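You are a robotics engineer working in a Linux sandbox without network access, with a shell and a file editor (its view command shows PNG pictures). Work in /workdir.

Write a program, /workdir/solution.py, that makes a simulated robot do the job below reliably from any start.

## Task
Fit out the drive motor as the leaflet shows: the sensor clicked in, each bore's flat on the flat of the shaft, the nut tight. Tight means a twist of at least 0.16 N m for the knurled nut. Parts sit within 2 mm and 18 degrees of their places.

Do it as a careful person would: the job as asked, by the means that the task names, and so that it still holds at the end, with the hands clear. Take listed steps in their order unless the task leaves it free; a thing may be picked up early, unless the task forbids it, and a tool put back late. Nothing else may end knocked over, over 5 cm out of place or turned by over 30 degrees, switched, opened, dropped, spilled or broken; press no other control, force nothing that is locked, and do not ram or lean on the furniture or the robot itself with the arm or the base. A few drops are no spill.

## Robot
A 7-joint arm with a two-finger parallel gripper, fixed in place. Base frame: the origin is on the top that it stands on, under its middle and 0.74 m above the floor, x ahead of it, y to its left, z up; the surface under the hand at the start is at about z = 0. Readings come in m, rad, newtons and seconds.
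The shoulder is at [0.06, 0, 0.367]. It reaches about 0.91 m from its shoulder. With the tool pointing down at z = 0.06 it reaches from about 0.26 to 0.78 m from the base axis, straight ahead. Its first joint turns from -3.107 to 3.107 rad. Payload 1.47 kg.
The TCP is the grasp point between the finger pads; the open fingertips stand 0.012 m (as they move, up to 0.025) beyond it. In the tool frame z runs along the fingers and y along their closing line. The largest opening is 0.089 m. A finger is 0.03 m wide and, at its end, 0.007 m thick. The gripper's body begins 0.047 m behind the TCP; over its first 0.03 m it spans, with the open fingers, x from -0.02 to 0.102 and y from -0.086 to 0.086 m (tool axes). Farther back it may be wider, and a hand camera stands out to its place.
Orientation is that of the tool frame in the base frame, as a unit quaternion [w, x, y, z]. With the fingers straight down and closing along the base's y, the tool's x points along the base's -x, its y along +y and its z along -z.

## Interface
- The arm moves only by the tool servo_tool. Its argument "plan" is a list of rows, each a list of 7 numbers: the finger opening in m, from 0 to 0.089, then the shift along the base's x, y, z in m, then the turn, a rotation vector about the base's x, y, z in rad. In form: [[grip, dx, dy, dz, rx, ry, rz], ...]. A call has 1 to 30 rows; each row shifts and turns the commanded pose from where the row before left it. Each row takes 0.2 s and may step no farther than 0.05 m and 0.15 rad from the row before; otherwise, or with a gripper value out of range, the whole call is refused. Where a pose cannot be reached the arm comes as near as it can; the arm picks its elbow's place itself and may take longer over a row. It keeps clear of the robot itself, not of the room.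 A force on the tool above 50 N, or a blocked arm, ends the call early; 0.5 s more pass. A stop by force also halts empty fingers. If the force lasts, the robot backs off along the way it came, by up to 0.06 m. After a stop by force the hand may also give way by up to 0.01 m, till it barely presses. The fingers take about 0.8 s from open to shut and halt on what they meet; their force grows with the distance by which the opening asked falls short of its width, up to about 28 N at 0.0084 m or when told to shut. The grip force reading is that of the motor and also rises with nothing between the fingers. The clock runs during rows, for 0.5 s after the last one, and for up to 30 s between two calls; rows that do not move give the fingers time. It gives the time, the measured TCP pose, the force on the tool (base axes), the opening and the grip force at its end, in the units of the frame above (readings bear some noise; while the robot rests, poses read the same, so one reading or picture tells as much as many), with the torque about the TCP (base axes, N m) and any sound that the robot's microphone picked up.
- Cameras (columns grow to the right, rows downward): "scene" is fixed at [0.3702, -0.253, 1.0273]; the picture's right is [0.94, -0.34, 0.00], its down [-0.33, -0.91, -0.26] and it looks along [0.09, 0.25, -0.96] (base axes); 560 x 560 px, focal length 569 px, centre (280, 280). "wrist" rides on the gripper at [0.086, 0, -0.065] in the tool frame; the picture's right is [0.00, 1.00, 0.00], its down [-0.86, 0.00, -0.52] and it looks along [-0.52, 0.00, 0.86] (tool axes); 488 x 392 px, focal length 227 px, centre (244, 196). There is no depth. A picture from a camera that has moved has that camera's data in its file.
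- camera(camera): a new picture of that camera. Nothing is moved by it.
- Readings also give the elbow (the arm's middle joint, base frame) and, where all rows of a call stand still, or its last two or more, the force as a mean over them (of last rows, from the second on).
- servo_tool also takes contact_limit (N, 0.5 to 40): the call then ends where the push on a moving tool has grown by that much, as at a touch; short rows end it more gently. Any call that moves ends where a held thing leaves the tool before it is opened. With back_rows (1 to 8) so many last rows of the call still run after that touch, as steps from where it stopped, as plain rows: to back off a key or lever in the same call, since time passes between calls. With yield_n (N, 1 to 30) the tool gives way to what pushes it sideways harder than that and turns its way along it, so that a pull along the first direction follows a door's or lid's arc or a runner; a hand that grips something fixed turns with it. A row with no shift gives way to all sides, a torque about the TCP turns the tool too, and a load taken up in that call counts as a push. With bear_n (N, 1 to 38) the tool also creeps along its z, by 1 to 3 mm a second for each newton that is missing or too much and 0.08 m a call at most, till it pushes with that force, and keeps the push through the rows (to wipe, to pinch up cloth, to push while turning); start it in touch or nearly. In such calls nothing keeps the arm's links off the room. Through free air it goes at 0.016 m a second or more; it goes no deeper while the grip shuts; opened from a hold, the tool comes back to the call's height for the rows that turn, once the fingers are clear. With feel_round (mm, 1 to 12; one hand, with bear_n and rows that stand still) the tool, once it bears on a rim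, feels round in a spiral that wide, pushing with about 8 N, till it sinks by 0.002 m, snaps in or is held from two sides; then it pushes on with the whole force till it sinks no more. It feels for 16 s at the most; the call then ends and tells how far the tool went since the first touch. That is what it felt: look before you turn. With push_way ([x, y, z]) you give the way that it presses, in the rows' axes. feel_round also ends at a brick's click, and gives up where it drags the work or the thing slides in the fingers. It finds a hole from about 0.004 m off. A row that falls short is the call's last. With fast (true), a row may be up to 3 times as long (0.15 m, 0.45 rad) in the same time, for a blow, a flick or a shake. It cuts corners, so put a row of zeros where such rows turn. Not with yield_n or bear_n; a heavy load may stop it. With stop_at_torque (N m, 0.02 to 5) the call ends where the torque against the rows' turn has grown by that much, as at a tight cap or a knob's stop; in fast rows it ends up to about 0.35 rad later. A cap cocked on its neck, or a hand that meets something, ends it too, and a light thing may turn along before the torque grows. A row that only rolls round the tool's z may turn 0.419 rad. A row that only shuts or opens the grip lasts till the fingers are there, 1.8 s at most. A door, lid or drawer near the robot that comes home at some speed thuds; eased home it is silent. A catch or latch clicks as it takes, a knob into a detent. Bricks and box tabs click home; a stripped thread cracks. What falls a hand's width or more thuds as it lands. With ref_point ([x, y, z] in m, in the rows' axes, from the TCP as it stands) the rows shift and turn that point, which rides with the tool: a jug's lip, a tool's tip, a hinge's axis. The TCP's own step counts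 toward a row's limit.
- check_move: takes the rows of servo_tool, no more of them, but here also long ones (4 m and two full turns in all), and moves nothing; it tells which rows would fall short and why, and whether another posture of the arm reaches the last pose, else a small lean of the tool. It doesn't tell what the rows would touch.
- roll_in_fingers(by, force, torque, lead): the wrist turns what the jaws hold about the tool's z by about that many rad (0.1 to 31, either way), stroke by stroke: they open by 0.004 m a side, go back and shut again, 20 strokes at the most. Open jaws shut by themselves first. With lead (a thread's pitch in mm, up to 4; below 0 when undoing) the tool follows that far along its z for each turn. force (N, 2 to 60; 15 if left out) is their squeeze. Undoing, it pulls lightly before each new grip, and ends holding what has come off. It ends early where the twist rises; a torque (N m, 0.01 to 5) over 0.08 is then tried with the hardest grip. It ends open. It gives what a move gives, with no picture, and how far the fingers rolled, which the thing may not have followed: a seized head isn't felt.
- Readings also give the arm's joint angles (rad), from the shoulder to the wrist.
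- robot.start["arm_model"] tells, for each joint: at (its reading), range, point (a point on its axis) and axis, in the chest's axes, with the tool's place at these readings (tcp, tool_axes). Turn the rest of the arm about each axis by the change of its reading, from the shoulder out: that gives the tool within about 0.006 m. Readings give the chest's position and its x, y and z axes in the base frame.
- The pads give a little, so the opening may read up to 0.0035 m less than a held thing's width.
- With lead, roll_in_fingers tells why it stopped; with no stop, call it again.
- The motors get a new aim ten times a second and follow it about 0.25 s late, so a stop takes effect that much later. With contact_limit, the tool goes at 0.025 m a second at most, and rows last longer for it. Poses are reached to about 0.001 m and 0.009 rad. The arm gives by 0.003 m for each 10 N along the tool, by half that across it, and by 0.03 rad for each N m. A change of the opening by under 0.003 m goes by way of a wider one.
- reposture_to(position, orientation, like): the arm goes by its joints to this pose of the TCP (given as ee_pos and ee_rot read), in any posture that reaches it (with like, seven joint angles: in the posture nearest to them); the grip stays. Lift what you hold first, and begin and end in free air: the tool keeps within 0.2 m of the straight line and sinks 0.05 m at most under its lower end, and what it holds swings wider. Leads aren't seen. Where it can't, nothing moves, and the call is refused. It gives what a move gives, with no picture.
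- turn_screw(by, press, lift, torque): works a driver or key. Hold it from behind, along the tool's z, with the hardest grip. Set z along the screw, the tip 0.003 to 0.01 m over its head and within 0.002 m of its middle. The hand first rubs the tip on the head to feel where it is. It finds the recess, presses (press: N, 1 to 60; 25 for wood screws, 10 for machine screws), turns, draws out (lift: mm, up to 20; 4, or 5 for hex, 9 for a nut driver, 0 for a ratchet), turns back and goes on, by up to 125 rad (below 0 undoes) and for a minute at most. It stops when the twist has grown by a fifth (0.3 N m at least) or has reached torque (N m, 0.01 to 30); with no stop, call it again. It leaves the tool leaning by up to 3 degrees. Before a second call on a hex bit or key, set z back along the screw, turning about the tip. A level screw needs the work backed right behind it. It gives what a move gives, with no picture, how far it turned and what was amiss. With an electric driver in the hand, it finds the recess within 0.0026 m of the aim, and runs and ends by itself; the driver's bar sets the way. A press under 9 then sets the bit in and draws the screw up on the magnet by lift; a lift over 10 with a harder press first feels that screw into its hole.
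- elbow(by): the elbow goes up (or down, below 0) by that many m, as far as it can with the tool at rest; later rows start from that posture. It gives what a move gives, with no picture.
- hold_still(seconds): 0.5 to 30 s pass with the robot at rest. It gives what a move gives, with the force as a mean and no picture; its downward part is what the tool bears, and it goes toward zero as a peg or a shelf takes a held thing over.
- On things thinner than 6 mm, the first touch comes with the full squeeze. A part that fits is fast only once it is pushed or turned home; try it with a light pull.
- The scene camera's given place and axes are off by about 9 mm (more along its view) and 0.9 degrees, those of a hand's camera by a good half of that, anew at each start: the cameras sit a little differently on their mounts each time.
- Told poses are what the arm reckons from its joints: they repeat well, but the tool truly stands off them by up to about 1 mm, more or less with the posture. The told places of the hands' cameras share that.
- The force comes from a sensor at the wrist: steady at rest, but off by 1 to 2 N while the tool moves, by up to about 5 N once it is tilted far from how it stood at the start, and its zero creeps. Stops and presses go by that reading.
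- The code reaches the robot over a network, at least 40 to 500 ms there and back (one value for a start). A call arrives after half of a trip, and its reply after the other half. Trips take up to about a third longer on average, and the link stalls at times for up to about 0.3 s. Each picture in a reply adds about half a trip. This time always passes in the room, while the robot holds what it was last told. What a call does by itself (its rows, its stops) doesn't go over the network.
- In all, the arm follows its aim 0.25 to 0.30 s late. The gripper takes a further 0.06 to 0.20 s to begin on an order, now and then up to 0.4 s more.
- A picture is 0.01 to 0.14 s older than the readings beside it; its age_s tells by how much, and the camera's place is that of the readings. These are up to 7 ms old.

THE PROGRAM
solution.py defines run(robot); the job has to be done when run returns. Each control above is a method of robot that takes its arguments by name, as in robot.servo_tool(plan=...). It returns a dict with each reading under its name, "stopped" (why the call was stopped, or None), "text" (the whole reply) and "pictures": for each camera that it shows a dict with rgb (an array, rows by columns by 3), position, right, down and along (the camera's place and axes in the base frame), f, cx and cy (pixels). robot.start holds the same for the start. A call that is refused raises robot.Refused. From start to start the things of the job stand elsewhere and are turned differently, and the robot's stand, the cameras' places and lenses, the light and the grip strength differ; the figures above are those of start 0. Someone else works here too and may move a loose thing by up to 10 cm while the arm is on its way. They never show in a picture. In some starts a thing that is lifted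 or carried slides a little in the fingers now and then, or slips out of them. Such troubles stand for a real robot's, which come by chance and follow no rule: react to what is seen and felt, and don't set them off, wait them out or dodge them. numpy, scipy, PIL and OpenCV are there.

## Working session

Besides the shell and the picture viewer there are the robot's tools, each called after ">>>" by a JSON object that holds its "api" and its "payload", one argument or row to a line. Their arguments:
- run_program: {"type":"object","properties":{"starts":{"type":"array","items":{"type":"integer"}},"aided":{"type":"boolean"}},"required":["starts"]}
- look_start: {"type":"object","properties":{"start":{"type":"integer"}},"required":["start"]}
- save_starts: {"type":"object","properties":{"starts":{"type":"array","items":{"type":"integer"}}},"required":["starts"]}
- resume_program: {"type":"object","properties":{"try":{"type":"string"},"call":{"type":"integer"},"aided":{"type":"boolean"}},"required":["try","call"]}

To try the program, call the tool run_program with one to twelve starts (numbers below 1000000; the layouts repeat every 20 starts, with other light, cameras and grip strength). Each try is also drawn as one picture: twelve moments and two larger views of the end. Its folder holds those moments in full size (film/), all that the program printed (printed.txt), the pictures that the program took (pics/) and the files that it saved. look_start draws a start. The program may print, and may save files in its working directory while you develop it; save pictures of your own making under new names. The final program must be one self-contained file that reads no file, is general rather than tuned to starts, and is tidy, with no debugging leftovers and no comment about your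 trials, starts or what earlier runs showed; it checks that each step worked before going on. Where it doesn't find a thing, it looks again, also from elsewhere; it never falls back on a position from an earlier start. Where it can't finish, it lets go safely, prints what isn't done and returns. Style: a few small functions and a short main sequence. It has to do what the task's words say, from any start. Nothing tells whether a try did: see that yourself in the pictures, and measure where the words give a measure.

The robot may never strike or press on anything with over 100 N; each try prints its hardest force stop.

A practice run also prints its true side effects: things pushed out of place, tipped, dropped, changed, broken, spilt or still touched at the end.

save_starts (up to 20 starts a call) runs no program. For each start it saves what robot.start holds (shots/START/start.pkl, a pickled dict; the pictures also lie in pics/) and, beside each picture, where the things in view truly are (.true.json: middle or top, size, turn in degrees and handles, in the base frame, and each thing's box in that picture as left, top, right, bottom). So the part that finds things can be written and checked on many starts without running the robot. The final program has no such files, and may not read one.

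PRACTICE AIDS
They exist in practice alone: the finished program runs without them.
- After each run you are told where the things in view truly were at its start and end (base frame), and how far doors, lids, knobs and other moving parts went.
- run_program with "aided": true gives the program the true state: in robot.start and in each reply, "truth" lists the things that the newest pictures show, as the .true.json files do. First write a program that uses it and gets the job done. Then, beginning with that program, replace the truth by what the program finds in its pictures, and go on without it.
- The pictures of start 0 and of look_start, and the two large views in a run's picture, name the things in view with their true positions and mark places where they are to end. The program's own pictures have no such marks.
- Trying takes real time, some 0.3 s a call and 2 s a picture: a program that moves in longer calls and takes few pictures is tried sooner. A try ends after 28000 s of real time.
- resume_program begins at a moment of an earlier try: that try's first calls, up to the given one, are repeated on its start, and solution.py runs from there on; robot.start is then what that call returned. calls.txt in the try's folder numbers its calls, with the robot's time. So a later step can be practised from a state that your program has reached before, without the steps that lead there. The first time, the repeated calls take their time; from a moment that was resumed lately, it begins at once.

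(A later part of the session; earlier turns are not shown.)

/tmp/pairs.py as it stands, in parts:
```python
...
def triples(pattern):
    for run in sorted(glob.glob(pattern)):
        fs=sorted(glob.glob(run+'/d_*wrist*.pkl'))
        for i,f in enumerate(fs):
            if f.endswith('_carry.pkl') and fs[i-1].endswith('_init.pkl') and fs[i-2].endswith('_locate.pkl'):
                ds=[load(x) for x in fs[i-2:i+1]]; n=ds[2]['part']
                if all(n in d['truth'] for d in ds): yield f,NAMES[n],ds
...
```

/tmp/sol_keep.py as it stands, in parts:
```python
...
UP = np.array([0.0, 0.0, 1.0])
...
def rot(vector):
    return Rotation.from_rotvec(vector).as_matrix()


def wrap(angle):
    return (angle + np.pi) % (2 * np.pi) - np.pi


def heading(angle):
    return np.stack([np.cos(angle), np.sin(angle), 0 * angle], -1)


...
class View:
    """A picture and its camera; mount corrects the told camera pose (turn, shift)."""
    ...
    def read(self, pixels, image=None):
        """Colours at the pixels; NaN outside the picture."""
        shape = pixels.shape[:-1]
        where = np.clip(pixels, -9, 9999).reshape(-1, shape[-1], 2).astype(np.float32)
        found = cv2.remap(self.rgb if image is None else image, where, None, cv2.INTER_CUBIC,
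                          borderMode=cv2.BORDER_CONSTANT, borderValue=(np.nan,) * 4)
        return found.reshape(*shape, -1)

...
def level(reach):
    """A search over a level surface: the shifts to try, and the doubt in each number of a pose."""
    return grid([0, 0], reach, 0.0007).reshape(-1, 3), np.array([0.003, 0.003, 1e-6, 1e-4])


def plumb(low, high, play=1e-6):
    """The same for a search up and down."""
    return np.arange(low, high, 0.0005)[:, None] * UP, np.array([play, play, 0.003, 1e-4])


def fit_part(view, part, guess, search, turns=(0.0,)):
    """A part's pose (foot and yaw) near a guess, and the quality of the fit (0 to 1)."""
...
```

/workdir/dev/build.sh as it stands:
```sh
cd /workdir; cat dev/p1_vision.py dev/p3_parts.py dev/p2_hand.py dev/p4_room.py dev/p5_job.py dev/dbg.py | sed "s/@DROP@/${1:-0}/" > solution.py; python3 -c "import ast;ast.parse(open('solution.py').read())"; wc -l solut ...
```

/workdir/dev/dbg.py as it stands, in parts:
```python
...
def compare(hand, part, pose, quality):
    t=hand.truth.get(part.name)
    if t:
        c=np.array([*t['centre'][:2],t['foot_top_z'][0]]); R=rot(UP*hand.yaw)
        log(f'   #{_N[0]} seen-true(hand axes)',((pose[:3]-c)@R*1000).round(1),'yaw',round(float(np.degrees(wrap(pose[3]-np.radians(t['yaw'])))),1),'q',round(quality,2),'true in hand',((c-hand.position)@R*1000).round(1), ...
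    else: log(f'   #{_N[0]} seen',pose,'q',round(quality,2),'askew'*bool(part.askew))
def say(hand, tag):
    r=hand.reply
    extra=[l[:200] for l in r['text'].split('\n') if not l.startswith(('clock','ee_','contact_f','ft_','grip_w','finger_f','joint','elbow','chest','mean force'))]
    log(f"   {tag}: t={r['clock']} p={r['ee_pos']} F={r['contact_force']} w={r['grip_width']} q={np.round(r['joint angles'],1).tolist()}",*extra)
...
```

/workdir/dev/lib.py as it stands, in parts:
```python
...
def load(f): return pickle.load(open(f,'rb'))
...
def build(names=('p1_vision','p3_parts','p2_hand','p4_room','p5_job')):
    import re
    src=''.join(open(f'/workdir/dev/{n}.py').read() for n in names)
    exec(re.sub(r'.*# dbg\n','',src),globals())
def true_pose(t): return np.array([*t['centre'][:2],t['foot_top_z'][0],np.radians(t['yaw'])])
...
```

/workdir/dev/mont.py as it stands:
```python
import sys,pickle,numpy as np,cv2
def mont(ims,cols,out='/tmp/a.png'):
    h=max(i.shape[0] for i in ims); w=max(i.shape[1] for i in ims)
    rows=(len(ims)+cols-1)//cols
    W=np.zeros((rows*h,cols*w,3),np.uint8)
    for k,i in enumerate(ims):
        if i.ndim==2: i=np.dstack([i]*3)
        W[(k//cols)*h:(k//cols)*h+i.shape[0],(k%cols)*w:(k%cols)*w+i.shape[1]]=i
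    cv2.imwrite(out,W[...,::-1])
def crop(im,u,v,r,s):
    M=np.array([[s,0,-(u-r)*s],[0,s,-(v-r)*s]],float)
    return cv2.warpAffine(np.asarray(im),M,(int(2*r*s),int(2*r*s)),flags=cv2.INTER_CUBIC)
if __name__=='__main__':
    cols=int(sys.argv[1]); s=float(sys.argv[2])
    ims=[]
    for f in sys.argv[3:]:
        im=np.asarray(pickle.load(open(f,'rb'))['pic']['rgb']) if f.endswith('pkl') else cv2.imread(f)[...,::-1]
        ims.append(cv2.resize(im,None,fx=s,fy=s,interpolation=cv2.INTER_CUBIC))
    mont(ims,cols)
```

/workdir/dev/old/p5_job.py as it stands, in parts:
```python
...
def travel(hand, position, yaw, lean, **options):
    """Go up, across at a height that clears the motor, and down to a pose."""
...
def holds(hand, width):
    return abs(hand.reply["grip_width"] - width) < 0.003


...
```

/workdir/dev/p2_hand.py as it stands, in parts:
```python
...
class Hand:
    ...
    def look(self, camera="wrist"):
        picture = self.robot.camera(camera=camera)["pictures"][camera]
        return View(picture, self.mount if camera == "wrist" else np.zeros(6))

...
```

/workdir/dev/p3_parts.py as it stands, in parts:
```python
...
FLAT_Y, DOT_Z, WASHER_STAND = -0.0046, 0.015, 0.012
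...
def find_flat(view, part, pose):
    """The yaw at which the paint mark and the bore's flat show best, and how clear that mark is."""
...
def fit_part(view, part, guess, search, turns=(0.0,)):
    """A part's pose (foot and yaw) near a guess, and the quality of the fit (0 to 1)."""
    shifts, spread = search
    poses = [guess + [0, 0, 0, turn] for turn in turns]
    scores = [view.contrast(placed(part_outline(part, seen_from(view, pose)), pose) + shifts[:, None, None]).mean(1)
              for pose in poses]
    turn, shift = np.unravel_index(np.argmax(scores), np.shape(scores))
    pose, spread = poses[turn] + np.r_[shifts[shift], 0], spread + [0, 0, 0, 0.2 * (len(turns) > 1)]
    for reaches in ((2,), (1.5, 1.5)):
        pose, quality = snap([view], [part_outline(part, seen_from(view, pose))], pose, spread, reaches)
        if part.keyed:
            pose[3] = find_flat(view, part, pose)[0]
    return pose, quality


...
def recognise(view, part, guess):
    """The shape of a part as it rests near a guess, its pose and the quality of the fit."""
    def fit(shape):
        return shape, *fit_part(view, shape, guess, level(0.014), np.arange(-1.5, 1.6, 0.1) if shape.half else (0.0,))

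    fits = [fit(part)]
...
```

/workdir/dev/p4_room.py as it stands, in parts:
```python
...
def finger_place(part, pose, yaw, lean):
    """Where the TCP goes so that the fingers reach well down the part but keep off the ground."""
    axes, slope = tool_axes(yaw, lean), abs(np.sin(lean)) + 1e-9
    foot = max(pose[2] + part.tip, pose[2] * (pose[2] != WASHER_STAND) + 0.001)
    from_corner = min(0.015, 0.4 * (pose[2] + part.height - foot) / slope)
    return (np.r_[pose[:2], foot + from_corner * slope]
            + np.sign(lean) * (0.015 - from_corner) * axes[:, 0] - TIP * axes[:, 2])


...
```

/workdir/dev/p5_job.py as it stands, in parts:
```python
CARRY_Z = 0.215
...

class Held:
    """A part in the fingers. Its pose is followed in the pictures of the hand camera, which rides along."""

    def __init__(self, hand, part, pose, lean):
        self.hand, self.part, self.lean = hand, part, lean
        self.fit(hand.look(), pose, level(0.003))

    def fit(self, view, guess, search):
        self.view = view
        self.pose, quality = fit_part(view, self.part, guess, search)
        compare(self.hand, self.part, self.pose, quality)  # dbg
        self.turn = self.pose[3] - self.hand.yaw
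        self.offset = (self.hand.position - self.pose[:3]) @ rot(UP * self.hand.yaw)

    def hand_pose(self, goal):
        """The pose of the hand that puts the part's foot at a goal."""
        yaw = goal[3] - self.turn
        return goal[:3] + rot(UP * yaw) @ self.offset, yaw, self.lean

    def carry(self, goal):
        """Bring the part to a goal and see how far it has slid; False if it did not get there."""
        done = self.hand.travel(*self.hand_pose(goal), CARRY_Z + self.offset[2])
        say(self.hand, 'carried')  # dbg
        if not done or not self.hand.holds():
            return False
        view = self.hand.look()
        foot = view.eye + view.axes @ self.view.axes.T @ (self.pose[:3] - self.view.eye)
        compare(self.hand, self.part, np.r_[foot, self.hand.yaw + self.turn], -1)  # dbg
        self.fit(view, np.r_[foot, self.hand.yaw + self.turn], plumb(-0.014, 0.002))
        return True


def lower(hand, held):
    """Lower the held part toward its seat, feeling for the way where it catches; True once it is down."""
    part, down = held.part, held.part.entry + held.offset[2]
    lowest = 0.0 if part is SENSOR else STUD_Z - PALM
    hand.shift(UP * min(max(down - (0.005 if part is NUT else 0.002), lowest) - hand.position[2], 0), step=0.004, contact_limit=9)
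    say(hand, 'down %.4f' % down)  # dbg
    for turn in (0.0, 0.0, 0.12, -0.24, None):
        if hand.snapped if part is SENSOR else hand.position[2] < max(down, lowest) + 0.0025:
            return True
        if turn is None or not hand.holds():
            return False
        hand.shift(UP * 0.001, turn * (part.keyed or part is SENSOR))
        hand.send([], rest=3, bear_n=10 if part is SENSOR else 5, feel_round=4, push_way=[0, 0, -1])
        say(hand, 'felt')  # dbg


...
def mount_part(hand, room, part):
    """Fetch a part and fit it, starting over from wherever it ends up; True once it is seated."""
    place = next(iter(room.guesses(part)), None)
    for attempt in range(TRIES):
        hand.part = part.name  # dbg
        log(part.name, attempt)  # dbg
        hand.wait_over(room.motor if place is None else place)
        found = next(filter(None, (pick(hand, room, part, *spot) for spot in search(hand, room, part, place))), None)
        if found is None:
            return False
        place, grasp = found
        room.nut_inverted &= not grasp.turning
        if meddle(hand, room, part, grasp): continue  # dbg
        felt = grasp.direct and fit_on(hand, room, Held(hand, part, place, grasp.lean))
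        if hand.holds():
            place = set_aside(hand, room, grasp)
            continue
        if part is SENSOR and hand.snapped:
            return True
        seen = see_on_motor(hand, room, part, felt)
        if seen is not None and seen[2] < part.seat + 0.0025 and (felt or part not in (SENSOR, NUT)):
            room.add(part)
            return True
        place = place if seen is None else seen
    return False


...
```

```bash
cd /workdir; cat > /tmp/t1.py <<'E'
exec(open('/workdir/dev/lib.py').read()); build()
NAMES={p.name:p for p in PARTS}
T=load('/tmp/triples.pkl')
def between(yaw):
    x,z=np.meshgrid(np.arange(-0.009,0.0091,0.0006),np.arange(-0.012,0.003,0.0006))
    return x.reshape(-1,1)*heading(np.array(yaw))+z.reshape(-1,1)*UP, np.array([0.003,0.003,0.003,1e-4])
def ride(pose,v0,v1,dy): return np.r_[v1.eye+v1.axes@v0.axes.T@(pose[:3]-v0.eye),pose[3]+dy]
rows=[]
for f,n,ds in T:
    part=NAMES[n]; V=[View(d['pic'],d['mount']) for d in ds]; t=[true_pose(d['truth'][n]) for d in ds]
    if max(d['truth'][n]['tilt'] for d in ds)>20: continue
    g=t[1]+[0.001,0.001,0,0]
    p0,q0=fit_part(V[1],part,g,level(0.003))
    if not part.keyed: p0[3]=t[1][3]
    dy=ds[2]['yaw']-ds[1]['yaw']
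    twin=View({**ds[1]['pic'],'rgb':ds[2]['pic']['rgb']},ds[1]['mount'])
    nk=part
    a,qa=fit_part(V[1],nk,p0,between(ds[1]['yaw'])); b,qb=fit_part(twin,nk,p0,between(ds[1]['yaw']))
    R=rot(UP*ds[1]['yaw'])
    true=(ride(t[2],V[2],V[1],-dy)-t[1]); true[:3]=true[:3]@R
    est=(b-a)[:3]@R
    c,qc=fit_part(twin,part,p0,plumb(-0.014,0.002))
    rows.append((n,f[-35:],true[:3]*1000,est*1000,(c-p0)[:3]@R*1000,(a-p0)[:3]@R*1000,qa,qb,qc,ds[2]['truth'][n]['tilt']))
pickle.dump(rows,open('/tmp/rows.pkl','wb'))
for n in NAMES:
    r=[x for x in rows if x[0]==n and np.linalg.norm(x[2])<1.2]
    e=np.array([x[3]-x[2] for x in r]); b=np.array([x[5] for x in r]); print(n,len(r),'diff err std',e.std(0).round(1),'max',abs(e).max(0).round(1),'bias',b.mean(0).round(1),b.std(0).round(1),'q',np.round(np.min([x[7] for x in r]),2))
for x in rows:
    if np.linalg.norm(x[2])>=1.2: print(x[0],x[1],'true',x[2].round(1),'est',x[3].round(1),'plumb',x[4].round(1),np.round(x[6:],2))
E
time python3 /tmp/t1.py
```

```text
speed sensor 15 diff err std [1.6 0.7 1.7] max [3.  1.4 3.5] bias [-2.8  0.  -2.9] [1.5 0.3 1.5] q 0.59
shaft spacer 12 diff err std [0.9 0.3 0.9] max [1.7 0.7 1.9] bias [ 0.2 -0.   0.2] [0.5 0.  0.5] q 0.75
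magnet disc 7 diff err std [1.3 0.2 1.3] max [3.3 0.4 3.3] bias [0.2 0.  0.4] [0.9 0.  1.4] q 0.48
cooling fan 4 diff err std [0.6 0.5 0.5] max [0.7 0.7 1.2] bias [ 1.1 -0.1  1.4] [1.4 0.2 1.8] q 0.47
iron flywheel 6 diff err std [0.8 0.5 0.5] max [1.5 0.8 1. ] bias [0.7 0.  0.6] [0.4 0.  0.3] q 0.59
belt pulley 5 diff err std [0.5 0.4 0.6] max [0.8 0.7 0.9] bias [-0.2  0.  -0.1] [0.7 0.  0.6] q 0.83
thrust washer 11 diff err std [0.9 0.6 0.6] max [2.  1.1 1.4] bias [-1.3  0.  -1.3] [0.5 0.1 0.5] q 0.64
knurled nut 10 diff err std [0.8 0.6 0.5] max [1.4 0.8 1.1] bias [-0.3  0.  -0.2] [0.5 0.  0.4] q 0.61
magnet disc s/017_start12/d_028_wrist_carry.pkl true [ 1.3  0.6 -0.5] est [-0.1  0.1 -0.2] plumb [ 0.   0.  -0.1] [0.55 0.56 0.49 1.  ]
iron flywheel s/017_start12/d_038_wrist_carry.pkl true [-0.9  0.7 -1.5] est [-1.3  0.1 -1. ] plumb [-0.  -0.   0.1] [0.64 0.7  0.65 2.  ]
belt pulley s/017_start12/d_043_wrist_carry.pkl true [ 1.2 -0.3  0.1] est [-0.6  0.  -0.5] plumb [-0.  0. -0.] [0.88 0.84 0.88 1.  ]
magnet disc s/017_start13/d_028_wrist_carry.pkl true [-1.9  1.5 -0.2] est [-0.4 -0.1 -0.6] plumb [ 0.  -0.  -0.1] [0.59 0.6  0.5  0.  ]
cooling fan s/017_start13/d_033_wrist_carry.pkl true [-0.9  0.9 -0.1] est [0.4 0.1 0.4] plumb [ 0.  0. -0.] [0.79 0.66 0.69 0.  ]
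iron flywheel s/017_start13/d_039_wrist_carry.pkl true [ 2.3  0.2 -0.1] est [-1.4  0.1 -1.1] plumb [-0.  -0.   0.2] [0.64 0.66 0.64 1.  ]
speed sensor ns/017_start5/d_021_wrist_carry.pkl true [-0.3  1.2 -1.5] est [ 1.5 -0.  -0.1] plumb [-0.   0.  -1.9] [0.59 0.86 0.71 0.  ]
magnet disc ns/017_start5/d_031_wrist_carry.pkl true [-2.2 -1.8  0.5] est [1.8 0.  1.7] plumb [ 0.   0.  -0.1] [0.57 0.58 0.56 0.  ]
cooling fan ns/017_start5/d_037_wrist_carry.pkl true [ 0.1 -2.4 -1.1] est [0.4 0.  0.3] plumb [0.  0.  0.1] [0.76 0.7  0.68 1.  ]
cooling fan ns/017_start8/d_043_wrist_carry.pkl true [ 6.6 -0.5 -2.4] est [5.3 0.1 0.2] plumb [ 0.   0.  -4.3] [0.83 0.59 0.32 2.  ]
iron flywheel ns/017_start8/d_049_wrist_carry.pkl true [ 0.6 -2.  -0.7] est [-0.6  0.  -0.5] plumb [ 0.  -0.   0.1] [0.6  0.59 0.55 1.  ]
belt pulley ns/017_start8/d_055_wrist_carry.pkl true [-1.3 -0.5  0.4] est [ 0.1 -0.   0.1] plumb [ 0. -0.  0.] [0.84 0.88 0.88 0.  ]
iron flywheel s/018_start40/d_128_wrist_carry.pkl true [ 1.4  0.3 -6.9] est [-3.9 -0.1 -2. ] plumb [-0.   0.   0.4] [0.73 0.41 0.31 6.  ]
speed sensor s/018_start41/d_033_wrist_carry.pkl true [-0.5  1.1  0.2] est [ 1.  -0.   0.6] plumb [-0.  -0.  -0.4] [0.8  0.79 0.75 0.  ]
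magnet disc s/018_start41/d_075_wrist_carry.pkl true [ 0.9  1.7 -0.6] est [3.9 0.1 3.5] plumb [ 0.   0.  -0.1] [0.68 0.49 0.59 0.  ]
magnet disc s/018_start42/d_061_wrist_carry.pkl true [-0.1 -1.5  0.3] est [ 3.  -0.1  3. ] plumb [ 0. -0.  0.] [0.66 0.61 0.58 0.  ]
iron flywheel s/018_start43/d_124_wrist_carry.pkl true [-0.1 -1.2  1.5] est [ 5.8  0.3 -2.3] plumb [ 0.   0.  -9.7] [0.25 0.19 0.28 7.  ]
magnet disc s/019_start44/d_050_wrist_carry.pkl true [ 1.2 -0.1 -1.7] est [ 4.7 -0.1  3. ] plumb [ 0.   0.  -1.3] [0.71 0.59 0.48 3.  ]
cooling fan s/019_start44/d_055_wrist_carry.pkl true [ 2.7 -1.  -2.4] est [2.5 0.  0.4] plumb [ 0.  -0.  -1.6] [0.8  0.59 0.35 3.  ]
iron flywheel s/019_start44/d_097_wrist_carry.pkl true [-3.  -0.9 -0.6] est [-0.6  0.  -0.5] plumb [ 0.  -0.   0.3] [0.65 0.66 0.58 1.  ]
shaft spacer s/019_start47/d_020_wrist_carry.pkl true [-1.9 -0.6 -0.4] est [ 0.9 -0.2  0.9] plumb [ 0.  -0.   0.2] [0.77 0.56 0.59 0.  ]
magnet disc s/019_start47/d_025_wrist_carry.pkl true [ 2.6 -0.4 -0.4] est [ 0.3 -0.1  0.5] plumb [ 0.   0.  -0.1] [0.58 0.55 0.58 0.  ]
cooling fan s/019_start47/d_030_wrist_carry.pkl true [ 0.1 -1.6  0.2] est [0.6 0.  0.3] plumb [0.  0.  0.1] [0.76 0.67 0.6  0.  ]
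iron flywheel s/019_start47/d_046_wrist_carry.pkl true [ 1.5 -0.  -1.9] est [-1.1  0.  -0.9] plumb [ 0. -0. -0.] [0.66 0.61 0.61 1.  ]
belt pulley s/019_start47/d_051_wrist_carry.pkl true [ 1.4 -0.6 -0.6] est [-0.4  0.1 -0.4] plumb [ 0.   0.  -0.1] [0.8  0.69 0.73 1.  ]
speed sensor s/021_start45/d_032_wrist_carry.pkl true [-0.3  2.2  0.2] est [ 0.7 -0.1  0.5] plumb [ 0.  -0.  -0.3] [0.57 0.79 0.64 0.  ]
shaft spacer s/021_start45/d_039_wrist_carry.pkl true [ 2.3 -0.9  0.6] est [-1.7  0.2 -1.3] plumb [0.  0.  0.1] [0.69 0.75 0.73 1.  ]
magnet disc s/021_start45/d_056_wrist_carry.pkl true [ 2.7 -3.6 -0.3] est [-0.8  0.  -0.6] plumb [-0.   0.  -0.1] [0.57 0.61 0.61 1.  ]
cooling fan s/021_start45/d_068_wrist_carry.pkl true [ 1.9 -3.  -0.5] est [-0.1  0.2 -0.2] plumb [0.  0.  0.1] [0.75 0.71 0.68 0.  ]
belt pulley s/021_start45/d_163_wrist_carry.pkl true [ 1.4 -0.7 -0. ] est [0.5 0.1 0.5] plumb [0.  0.  0.1] [0.89 0.88 0.86 0.  ]
speed sensor s/021_start46/d_037_wrist_carry.pkl true [ 0.5  1.2 -1.1] est [2.3 0.2 0.6] plumb [-0.   0.  -1.1] [0.79 0.54 0.43 0.  ]
iron flywheel s/021_start46/d_077_wrist_carry.pkl true [ 0.5  0.1 -1.4] est [-0.9 -0.1 -0.7] plumb [-0.  -0.   0.2] [0.64 0.58 0.64 1.  ]
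thrust washer s/021_start46/d_115_wrist_carry.pkl true [ 1.5 -0.5 -0.5] est [0.1 0.1 0.1] plumb [-0.  -0.  -0.2] [0.84 0.86 0.81 0.  ]
cooling fan s/022_start48/d_074_wrist_carry.pkl true [ 2.  -0.3 -0.2] est [-0.6  0.1 -0.5] plumb [-0.   0.   0.2] [0.68 0.57 0.62 0.  ]
iron flywheel s/022_start48/d_079_wrist_carry.pkl true [-1.2  1.8 -0.5] est [-1.7 -0.1 -1.2] plumb [-0.   0.   0.1] [0.67 0.66 0.68 0.  ]
thrust washer s/022_start48/d_141_wrist_carry.pkl true [ 0.9  1.1 -0.4] est [-0.2  0.1 -0.3] plumb [-0.  -0.  -0.2] [0.84 0.78 0.78 0.  ]
magnet disc s/022_start49/d_130_wrist_carry.pkl true [-1.9  3.4 -0.3] est [ 0.7 -0.1  1. ] plumb [ 0.  -0.   0.2] [0.64 0.59 0.62 0.  ]
cooling fan s/022_start49/d_211_wrist_carry.pkl true [-3.1  0.5  1. ] est [-0.5 -0.1 -0.3] plumb [ 0.  -0.   0.1] [0.71 0.67 0.65 0.  ]
iron flywheel s/022_start49/d_226_wrist_carry.pkl true [ 1.  -2.6 -0.5] est [0.7 0.1 0.6] plumb [0.  0.  0.1] [0.69 0.61 0.64 0.  ]
belt pulley s/022_start49/d_263_wrist_carry.pkl true [-2.1 -0.  -0.3] est [0.2 0.  0.2] plumb [0. 0. 0.] [0.83 0.91 0.91 0.  ]
knurled nut s/022_start49/d_301_wrist_carry.pkl true [-2.9  1.2 -0. ] est [0.3 0.  0.2] plumb [-0.  -0.   0.2] [0.53 0.75 0.62 0.  ]
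magnet disc s/023_start60/d_046_wrist_carry.pkl true [ 7.4 -2.1  0.5] est [ 2.3  0.1 -2.5] plumb [ 0.  -0.  -4.1] [0.53 0.64 0.31 0.  ]
cooling fan s/023_start60/d_051_wrist_carry.pkl true [-0.7  1.1 -0.3] est [-0.   0.1  0. ] plumb [ 0.  -0.   0.2] [0.77 0.71 0.72 0.  ]
belt pulley s/023_start60/d_066_wrist_carry.pkl true [0.5 1.7 0.6] est [ 0.2 -0.1  0. ] plumb [ 0.  -0.  -0.1] [0.83 0.78 0.77 0.  ]
thrust washer s/023_start60/d_071_wrist_carry.pkl true [-1.3 -1.3  0.4] est [-2.1  0.1 -1.6] plumb [-0.   0.   0.4] [0.69 0.95 0.83 1.  ]
knurled nut s/023_start60/d_076_wrist_carry.pkl true [-0.  -2.   0.1] est [-0.1 -0.  -0. ] plumb [-0.  -0.  -0.1] [0.83 0.77 0.72 0.  ]
speed sensor s/023_start61/d_017_wrist_carry.pkl true [-1.5  1.4  0.5] est [-0.9 -0.5 -1.4] plumb [-0.  -0.  -0.4] [0.75 0.77 0.54 0.  ]
magnet disc s/023_start61/d_026_wrist_carry.pkl true [-0.8 -1.   0.1] est [2.4 0.1 2.6] plumb [0.  0.  0.1] [0.66 0.6  0.5  0.  ]
cooling fan s/023_start61/d_031_wrist_carry.pkl true [-0.5  2.9  0. ] est [-0.2 -0.1 -0.1] plumb [0.  0.  0.2] [0.69 0.71 0.74 0.  ]
iron flywheel s/023_start61/d_036_wrist_carry.pkl true [-2.   0.8 -1.2] est [ 0.4 -0.   0.2] plumb [ 0.  -0.  -0.1] [0.7  0.61 0.5  1.  ]
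belt pulley s/023_start61/d_041_wrist_carry.pkl true [ 1.8 -0.4 -0.6] est [0.8 0.  0.7] plumb [0. 0. 0.] [0.86 0.88 0.88 1.  ]
speed sensor s/023_start62/d_024_wrist_carry.pkl true [ 1.9  1.  -0.1] est [-1.7 -0.  -1.2] plumb [-0.   0.  -1.1] [0.77 0.8  0.61 0.  ]
shaft spacer s/023_start62/d_028_wrist_carry.pkl true [ 1.2 -1.3  0.1] est [-0.2  0.  -0.1] plumb [0.  0.  0.1] [0.86 1.   1.   0.  ]
magnet disc s/023_start62/d_034_wrist_carry.pkl true [-0.2  1.3  0.6] est [ 2.8 -0.1  2.6] plumb [ 0.  -0.  -0.2] [0.72 0.56 0.57 0.  ]
cooling fan s/023_start62/d_039_wrist_carry.pkl true [-2.2  0.2 -0.4] est [ 0.4 -0.1  0.4] plumb [ 0. -0.  0.] [0.75 0.67 0.62 1.  ]
iron flywheel s/023_start62/d_045_wrist_carry.pkl true [-2.  -0.3 -0.1] est [-0.3  0.1 -0.1] plumb [-0.   0.   0.1] [0.75 0.58 0.59 0.  ]
belt pulley s/023_start62/d_050_wrist_carry.pkl true [-1.3  0.2  0. ] est [ 0. -0. -0.] plumb [-0.  -0.  -0.1] [0.88 0.86 0.77 0.  ]
thrust washer s/023_start62/d_055_wrist_carry.pkl true [ 3.  -0.6 -0.1] est [0.2 0.1 0.4] plumb [-0.   0.   0.4] [0.7 0.8 0.7 0. ]
knurled nut s/023_start62/d_062_wrist_carry.pkl true [ 3.3 -0.  -0.3] est [ 0.  -0.1  0.1] plumb [-0. -0.  0.] [0.81 0.98 0.92 0.  ]
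shaft spacer s/023_start63/d_022_wrist_carry.pkl true [1.7 1.5 0.7] est [-2.  -0.  -1.4] plumb [-0.   0.   0.2] [0.62 0.88 0.86 0.  ]
magnet disc s/023_start63/d_036_wrist_carry.pkl true [-1.9  0.1 -0.1] est [ 0.4 -0.   0.4] plumb [ 0.  -0.  -0.1] [0.6  0.6  0.52 1.  ]
cooling fan s/023_start63/d_041_wrist_carry.pkl true [-0.2  1.4  0.3] est [0.4 0.1 0.4] plumb [0.  0.  0.3] [0.75 0.67 0.6  0.  ]
iron flywheel s/023_start63/d_047_wrist_carry.pkl true [-0.6 -0.6 -0.8] est [-0.3  0.  -0.2] plumb [0.  0.  0.2] [0.68 0.65 0.65 0.  ]
belt pulley s/023_start63/d_052_wrist_carry.pkl true [-0.7 -1.9 -0.3] est [ 0.  -0.  -0.1] plumb [-0.  -0.  -0.1] [0.88 0.81 0.83 0.  ]
knurled nut s/023_start63/d_070_wrist_carry.pkl true [ 0.7 -1.  -0.1] est [0.  0.  0.1] plumb [-0.   0.   0.1] [0.7  0.83 0.81 1.  ]
cooling fan s/023_start64/d_031_wrist_carry.pkl true [-0.1  1.6  0.3] est [0.7 0.  0.6] plumb [ 0.   0.  -0.1] [0.74 0.69 0.65 0.  ]
belt pulley s/023_start64/d_048_wrist_carry.pkl true [-0.7  3.2 -0.6] est [ 0.3 -0.   0.1] plumb [-0.   0.  -0.2] [0.84 0.78 0.78 0.  ]
thrust washer s/023_start64/d_053_wrist_carry.pkl true [ 0.4 -2.3  1.2] est [0.4 0.1 0.5] plumb [-0.   0.   0.2] [0.75 0.86 0.8  1.  ]
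shaft spacer s/023_start65/d_024_wrist_carry.pkl true [-0.4 -0.1 -1.9] est [-0.2 -0.1 -2.1] plumb [ 0.  -0.  -1.9] [0.98 0.94 0.94 0.  ]
magnet disc s/023_start65/d_029_wrist_carry.pkl true [-3.3 -1.4  0.4] est [-1.2  0.3  3.5] plumb [ 0.  0. -1.] [0.65 0.45 0.2  2.  ]
speed sensor s/023_start66/d_017_wrist_carry.pkl true [ 0.3  1.1 -0.2] est [-2.  -0.2 -2.8] plumb [-0.  -0.  -0.7] [0.57 0.75 0.62 0.  ]
magnet disc s/023_start66/d_026_wrist_carry.pkl true [-1.6 -2.3 -0.1] est [1.6 0.1 1.4] plumb [ 0.  -0.  -0.1] [0.67 0.54 0.6  1.  ]
cooling fan s/023_start66/d_031_wrist_carry.pkl true [ 1.   1.3 -0.7] est [-0.1 -0.1 -0.7] plumb [ 0.  -0.  -0.5] [0.81 0.78 0.75 1.  ]
iron flywheel s/023_start66/d_036_wrist_carry.pkl true [-0.3  2.  -0. ] est [ 1.  -0.   0.8] plumb [ 0. -0.  0.] [0.77 0.67 0.6  0.  ]
thrust washer s/023_start66/d_068_wrist_carry.pkl true [ 1.7 -1.5 -0.3] est [-1.3  0.1 -1. ] plumb [-0.   0.   0.3] [0.77 0.86 0.83 0.  ]
knurled nut s/023_start66/d_073_wrist_carry.pkl true [ 1.7 -2.   0.2] est [-0.3  0.1 -0.2] plumb [-0.   0.   0.1] [0.78 0.84 0.73 0.  ]
shaft spacer s/023_start67/d_020_wrist_carry.pkl true [-1.3  2.3 -0. ] est [-1.2  0.1 -1. ] plumb [-0.   0.   0.1] [0.84 0.62 0.69 0.  ]
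speed sensor s/023_start68/d_017_wrist_carry.pkl true [ 2.2 -1.4 -0.2] est [ 2.9 -0.3  2.5] plumb [-0.  -0.  -1.2] [0.75 0.75 0.73 0.  ]
magnet disc s/023_start68/d_030_wrist_carry.pkl true [ 2.  -0.8 -0.1] est [ 0.8 -0.1  0.7] plumb [-0. -0. -0.] [0.66 0.59 0.58 0.  ]
cooling fan s/023_start68/d_036_wrist_carry.pkl true [ 2.2 -0.7 -1.1] est [ 0.1 -0.1  0.1] plumb [ 0.  -0.   0.1] [0.73 0.6  0.64 1.  ]
iron flywheel s/023_start68/d_041_wrist_carry.pkl true [-0.3  2.   0.1] est [-1.3 -0.  -0.8] plumb [0.  0.  0.1] [0.6  0.64 0.61 1.  ]
belt pulley s/023_start68/d_047_wrist_carry.pkl true [-2.3 -0.4  0.3] est [ 0.4 -0.   0.4] plumb [-0. -0. -0.] [0.86 0.91 0.88 0.  ]
speed sensor s/023_start69/d_017_wrist_carry.pkl true [-0.4 -1.6  0.1] est [ 1.1 -0.   0.8] plumb [-0.   0.  -1.3] [0.71 0.55 0.52 0.  ]
shaft spacer s/023_start69/d_021_wrist_carry.pkl true [-0.8  1.   0.4] est [-0.8  0.1 -0.7] plumb [-0.  0. -0.] [0.78 0.97 0.98 0.  ]
magnet disc s/023_start69/d_027_wrist_carry.pkl true [-1.3  2.  -0.4] est [0.5 0.  0.4] plumb [ 0.  0. -0.] [0.55 0.62 0.61 0.  ]
cooling fan s/023_start69/d_033_wrist_carry.pkl true [-0.2  2.  -0.5] est [0.2 0.1 0.2] plumb [0. 0. 0.] [0.77 0.7  0.64 0.  ]
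iron flywheel s/023_start69/d_038_wrist_carry.pkl true [ 0.2 -1.6  0.4] est [-0.7 -0.  -0.5] plumb [ 0.  -0.   0.1] [0.67 0.67 0.66 0.  ]
belt pulley s/023_start69/d_043_wrist_carry.pkl true [-1.1  1.7 -0.3] est [ 0.5 -0.   0.5] plumb [-0. -0.  0.] [0.88 0.88 0.89 1.  ]
knurled nut s/023_start69/d_053_wrist_carry.pkl true [-1.5 -0.   0.3] est [-1.3  0.  -1. ] plumb [-0.   0.   0.1] [0.72 0.95 0.92 0.  ]
real	0m20.392s
user	0m20.286s
sys	0m0.304s
```

```bash
cd /workdir; cat > /tmp/t2.py <<'E'
exec(open('/workdir/dev/lib.py').read()); build()
NAMES={p.name:p for p in PARTS}
T=load('/tmp/triples.pkl'); E=[]
for f,n,ds in T:
    part=NAMES[n]; V=[View(d['pic'],d['mount']) for d in ds]; t=[true_pose(d['truth'][n]) for d in ds]
    if max(d['truth'][n]['tilt'] for d in ds)>20: continue
    ph,qh=fit_part(V[0],part,t[0]+[0.001,0.001,0,0],level(0.004))
    p0,q0=fit_part(V[1],part,t[1]+[0.001,0.001,0,0],level(0.003))
    twin=View({**ds[1]['pic'],'rgb':ds[2]['pic']['rgb']},ds[1]['mount'])
    c,qc=fit_part(twin,part,p0,plumb(-0.008,0.004))
    dy=ds[2]['yaw']-ds[1]['yaw']
    e=np.degrees(wrap(np.array([ph[3]-t[0][3],p0[3]-t[1][3],c[3]+dy-t[2][3]])))
    if part.keyed:
        E.append(e)
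        if abs(e).max()>6: print('yaw',n,f[-32:-16],e.round())
    if qc/q0<0.8 or abs(c[2]-p0[2])>0.0008: print(n,f[-32:-16],round(q0,2),round(qc/q0,2),round((c[2]-p0[2])*1000,1),'tilt',ds[2]['truth'][n]['tilt'])
E=np.array(E); print(len(E),np.median(abs(E),0),np.percentile(abs(E),90,axis=0))
E
python3 /tmp/t2.py
```

```text
speed sensor 017_start5/d_021 0.66 1.08 -1.9 tilt 0
speed sensor 017_start8/d_017 0.7 1.13 -0.8 tilt 1
magnet disc 017_start8/d_034 0.6 0.76 0.2 tilt 0
cooling fan 017_start8/d_043 0.77 0.42 -4.3 tilt 2
yaw iron flywheel 18_start40/d_128 [-3. -2. 10.]
iron flywheel 18_start40/d_128 0.66 0.48 0.4 tilt 6
speed sensor 18_start41/d_029 0.75 0.79 -0.6 tilt 0
speed sensor 18_start42/d_024 0.77 0.81 -1.2 tilt 0
yaw cooling fan 18_start43/d_093 [   8.    7. -149.]
cooling fan 18_start43/d_093 0.17 1.19 -4.5 tilt 7
yaw iron flywheel 18_start43/d_124 [  -3. -125. -174.]
iron flywheel 18_start43/d_124 0.18 1.12 -2.6 tilt 7
magnet disc 19_start44/d_050 0.72 0.67 -1.3 tilt 3
cooling fan 19_start44/d_055 0.73 0.49 -1.6 tilt 3
shaft spacer 19_start47/d_020 0.77 0.78 0.2 tilt 0
speed sensor 21_start46/d_037 0.45 0.96 -1.1 tilt 0
magnet disc 21_start46/d_067 0.73 0.79 -0.1 tilt 0
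yaw iron flywheel 22_start50/d_073 [ -3. -10. -10.]
magnet disc 23_start60/d_046 0.64 0.49 -4.1 tilt 0
yaw iron flywheel 23_start60/d_061 [-3. -9. -5.]
magnet disc 23_start61/d_026 0.65 0.77 0.1 tilt 0
yaw iron flywheel 23_start61/d_036 [-3.  8. -2.]
iron flywheel 23_start61/d_036 0.72 0.7 -0.1 tilt 1
speed sensor 23_start62/d_024 0.57 1.06 -1.1 tilt 0
speed sensor 23_start65/d_020 0.39 1.45 -0.9 tilt 1
shaft spacer 23_start65/d_024 0.98 0.95 -1.9 tilt 0
magnet disc 23_start65/d_029 0.65 0.6 4.8 tilt 2
speed sensor 23_start68/d_017 0.55 1.32 -1.2 tilt 0
yaw magnet disc 23_start68/d_026 [-3.  0. 59.]
speed sensor 23_start69/d_017 0.48 1.07 -1.3 tilt 0
83 [1.     1.     1.2722] [3.     4.     4.5544]
```

```bash
cd /workdir; cat > dev/sub.py <<'E'
def sub(f,a,b):
    f='/workdir/dev/'+f; s=open(f).read(); assert s.count(a)==1,(f,a,s.count(a)); open(f,'w').write(s.replace(a,b))
E
python3 - <<'E'
import sys; sys.path.insert(0,'/workdir/dev')
from sub import sub
sub('p4_room.py','pose[2] * (pose[2] != WASHER_STAND) + 0.001','pose[2] * (abs(pose[2] - WASHER_STAND) > 0.001) + 0.001')
sub('p3_parts.py','''        if part.keyed:
            pose[3] = find_flat(view, part, pose)[0]
    return pose, quality''','''    return pose, quality''')
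sub('p3_parts.py','''        return shape, *fit_part(view, shape, guess, level(0.014), np.arange(-1.5, 1.6, 0.1) if shape.half else (0.0,))
''','''        pose, quality = fit_part(view, shape, guess, level(0.014), np.arange(-1.5, 1.6, 0.1) if shape.half else (0.0,))
        for _ in range(2 * shape.keyed):
            pose[3] = find_flat(view, shape, pose)[0]
            pose, quality = fit_part(view, shape, pose, level(0.001))
        return shape, pose, quality
''')
s=open('/workdir/dev/p5_job.py').read()
a=s.index('class Held:'); b=s.index('def lower(')
s=s[:a]+'''class Held:
    """A part in the fingers. Its pose is followed in the pictures of the hand camera, which rides along."""

    def __init__(self, hand, part, pose, lean):
        self.hand, self.part, self.lean, self.turn = hand, part, lean, pose[3] - hand.yaw
        self.fit(hand.look(), pose, level(0.003))

    def fit(self, view, guess, search):
        self.view = view
        self.pose, self.quality = fit_part(view, self.part, guess, search)
        compare(self.hand, self.part, self.pose, self.quality)  # dbg
        self.offset = (self.hand.position - self.pose[:3]) @ rot(UP * self.hand.yaw)

    def hand_pose(self, goal):
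        """The pose of the hand that puts the part's foot at a goal."""
        yaw = goal[3] - self.turn
        return goal[:3] + rot(UP * yaw) @ self.offset, yaw, self.lean

    def carry(self, goal):
        """Bring the part to a goal; False if it did not get there or has slid too far in the fingers."""
        done = self.hand.travel(*self.hand_pose(goal), CARRY_Z + self.offset[2])
        say(self.hand, 'carried')  # dbg
        if not done or not self.hand.holds():
            return False
        view, quality = self.hand.look(), self.quality
        foot = view.eye + view.axes @ self.view.axes.T @ (self.pose[:3] - self.view.eye)
        compare(self.hand, self.part, np.r_[foot, self.hand.yaw + self.turn], -1)  # dbg
        self.fit(view, np.r_[foot, self.hand.yaw + self.turn], plumb(-0.008, 0.005))
        return abs(self.pose[2] - foot[2]) < 0.0027 and self.quality > 0.62 * quality


'''+s[b:]
open('/workdir/dev/p5_job.py','w').write(s)
sub('p5_job.py','seen[2] < part.seat + 0.0025','seen[2] < part.seat + 0.006')
E
sh dev/build.sh 0
cat > /tmp/t3.py <<'E'
exec(open('/workdir/dev/lib.py').read()); build()
NAMES={p.name:p for p in PARTS}
T=load('/tmp/triples.pkl'); E=[]
for f,n,ds in T:
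    part=NAMES[n]
    if not part.keyed or max(d['truth'][n]['tilt'] for d in ds)>5: continue
    V=View(ds[0]['pic'],ds[0]['mount']); t=[true_pose(d['truth'][n]) for d in ds]
    sh,ph,q=recognise(V,part,t[0]+[0.004,0.003,0,2])
    E.append(np.degrees(wrap(ph[3]-ds[1]['yaw']-(t[2][3]-ds[2]['yaw']))))
print(np.sort(np.round(E)))
E
python3 /tmp/t3.py; python3 - <<'E'
exec(open('/workdir/dev/lib.py').read()); build()
fs=sorted(glob.glob('/workdir/runs/023_start67/d_*survey*'))[-6:]
mont([cv2.resize(load(f)['pic']['rgb'],None,fx=0.7,fy=0.7) for f in fs],3,'/tmp/a.png')
E
```

```text
1004 solution.py
[-4. -4. -3. -3. -3. -3. -3. -3. -3. -3. -2. -2. -2. -2. -2. -2. -2. -2. -2. -2. -1. -1. -1. -1. -1. -1. -1. -1. -1. -1. -1. -1. -1. -1. -1. -1. -1. -0. -0. -0. -0. -0. -0. -0. -0. -0. -0. -0. -0.
 -0. -0. -0. -0. -0. -0. -0. -0. -0. -0.  1.  1.  1.  1.  1.  1.  1.  1.  1.  1.  2.  2.  2.  2.  2.  2.  2.  2.  2.  3.  4.]
```

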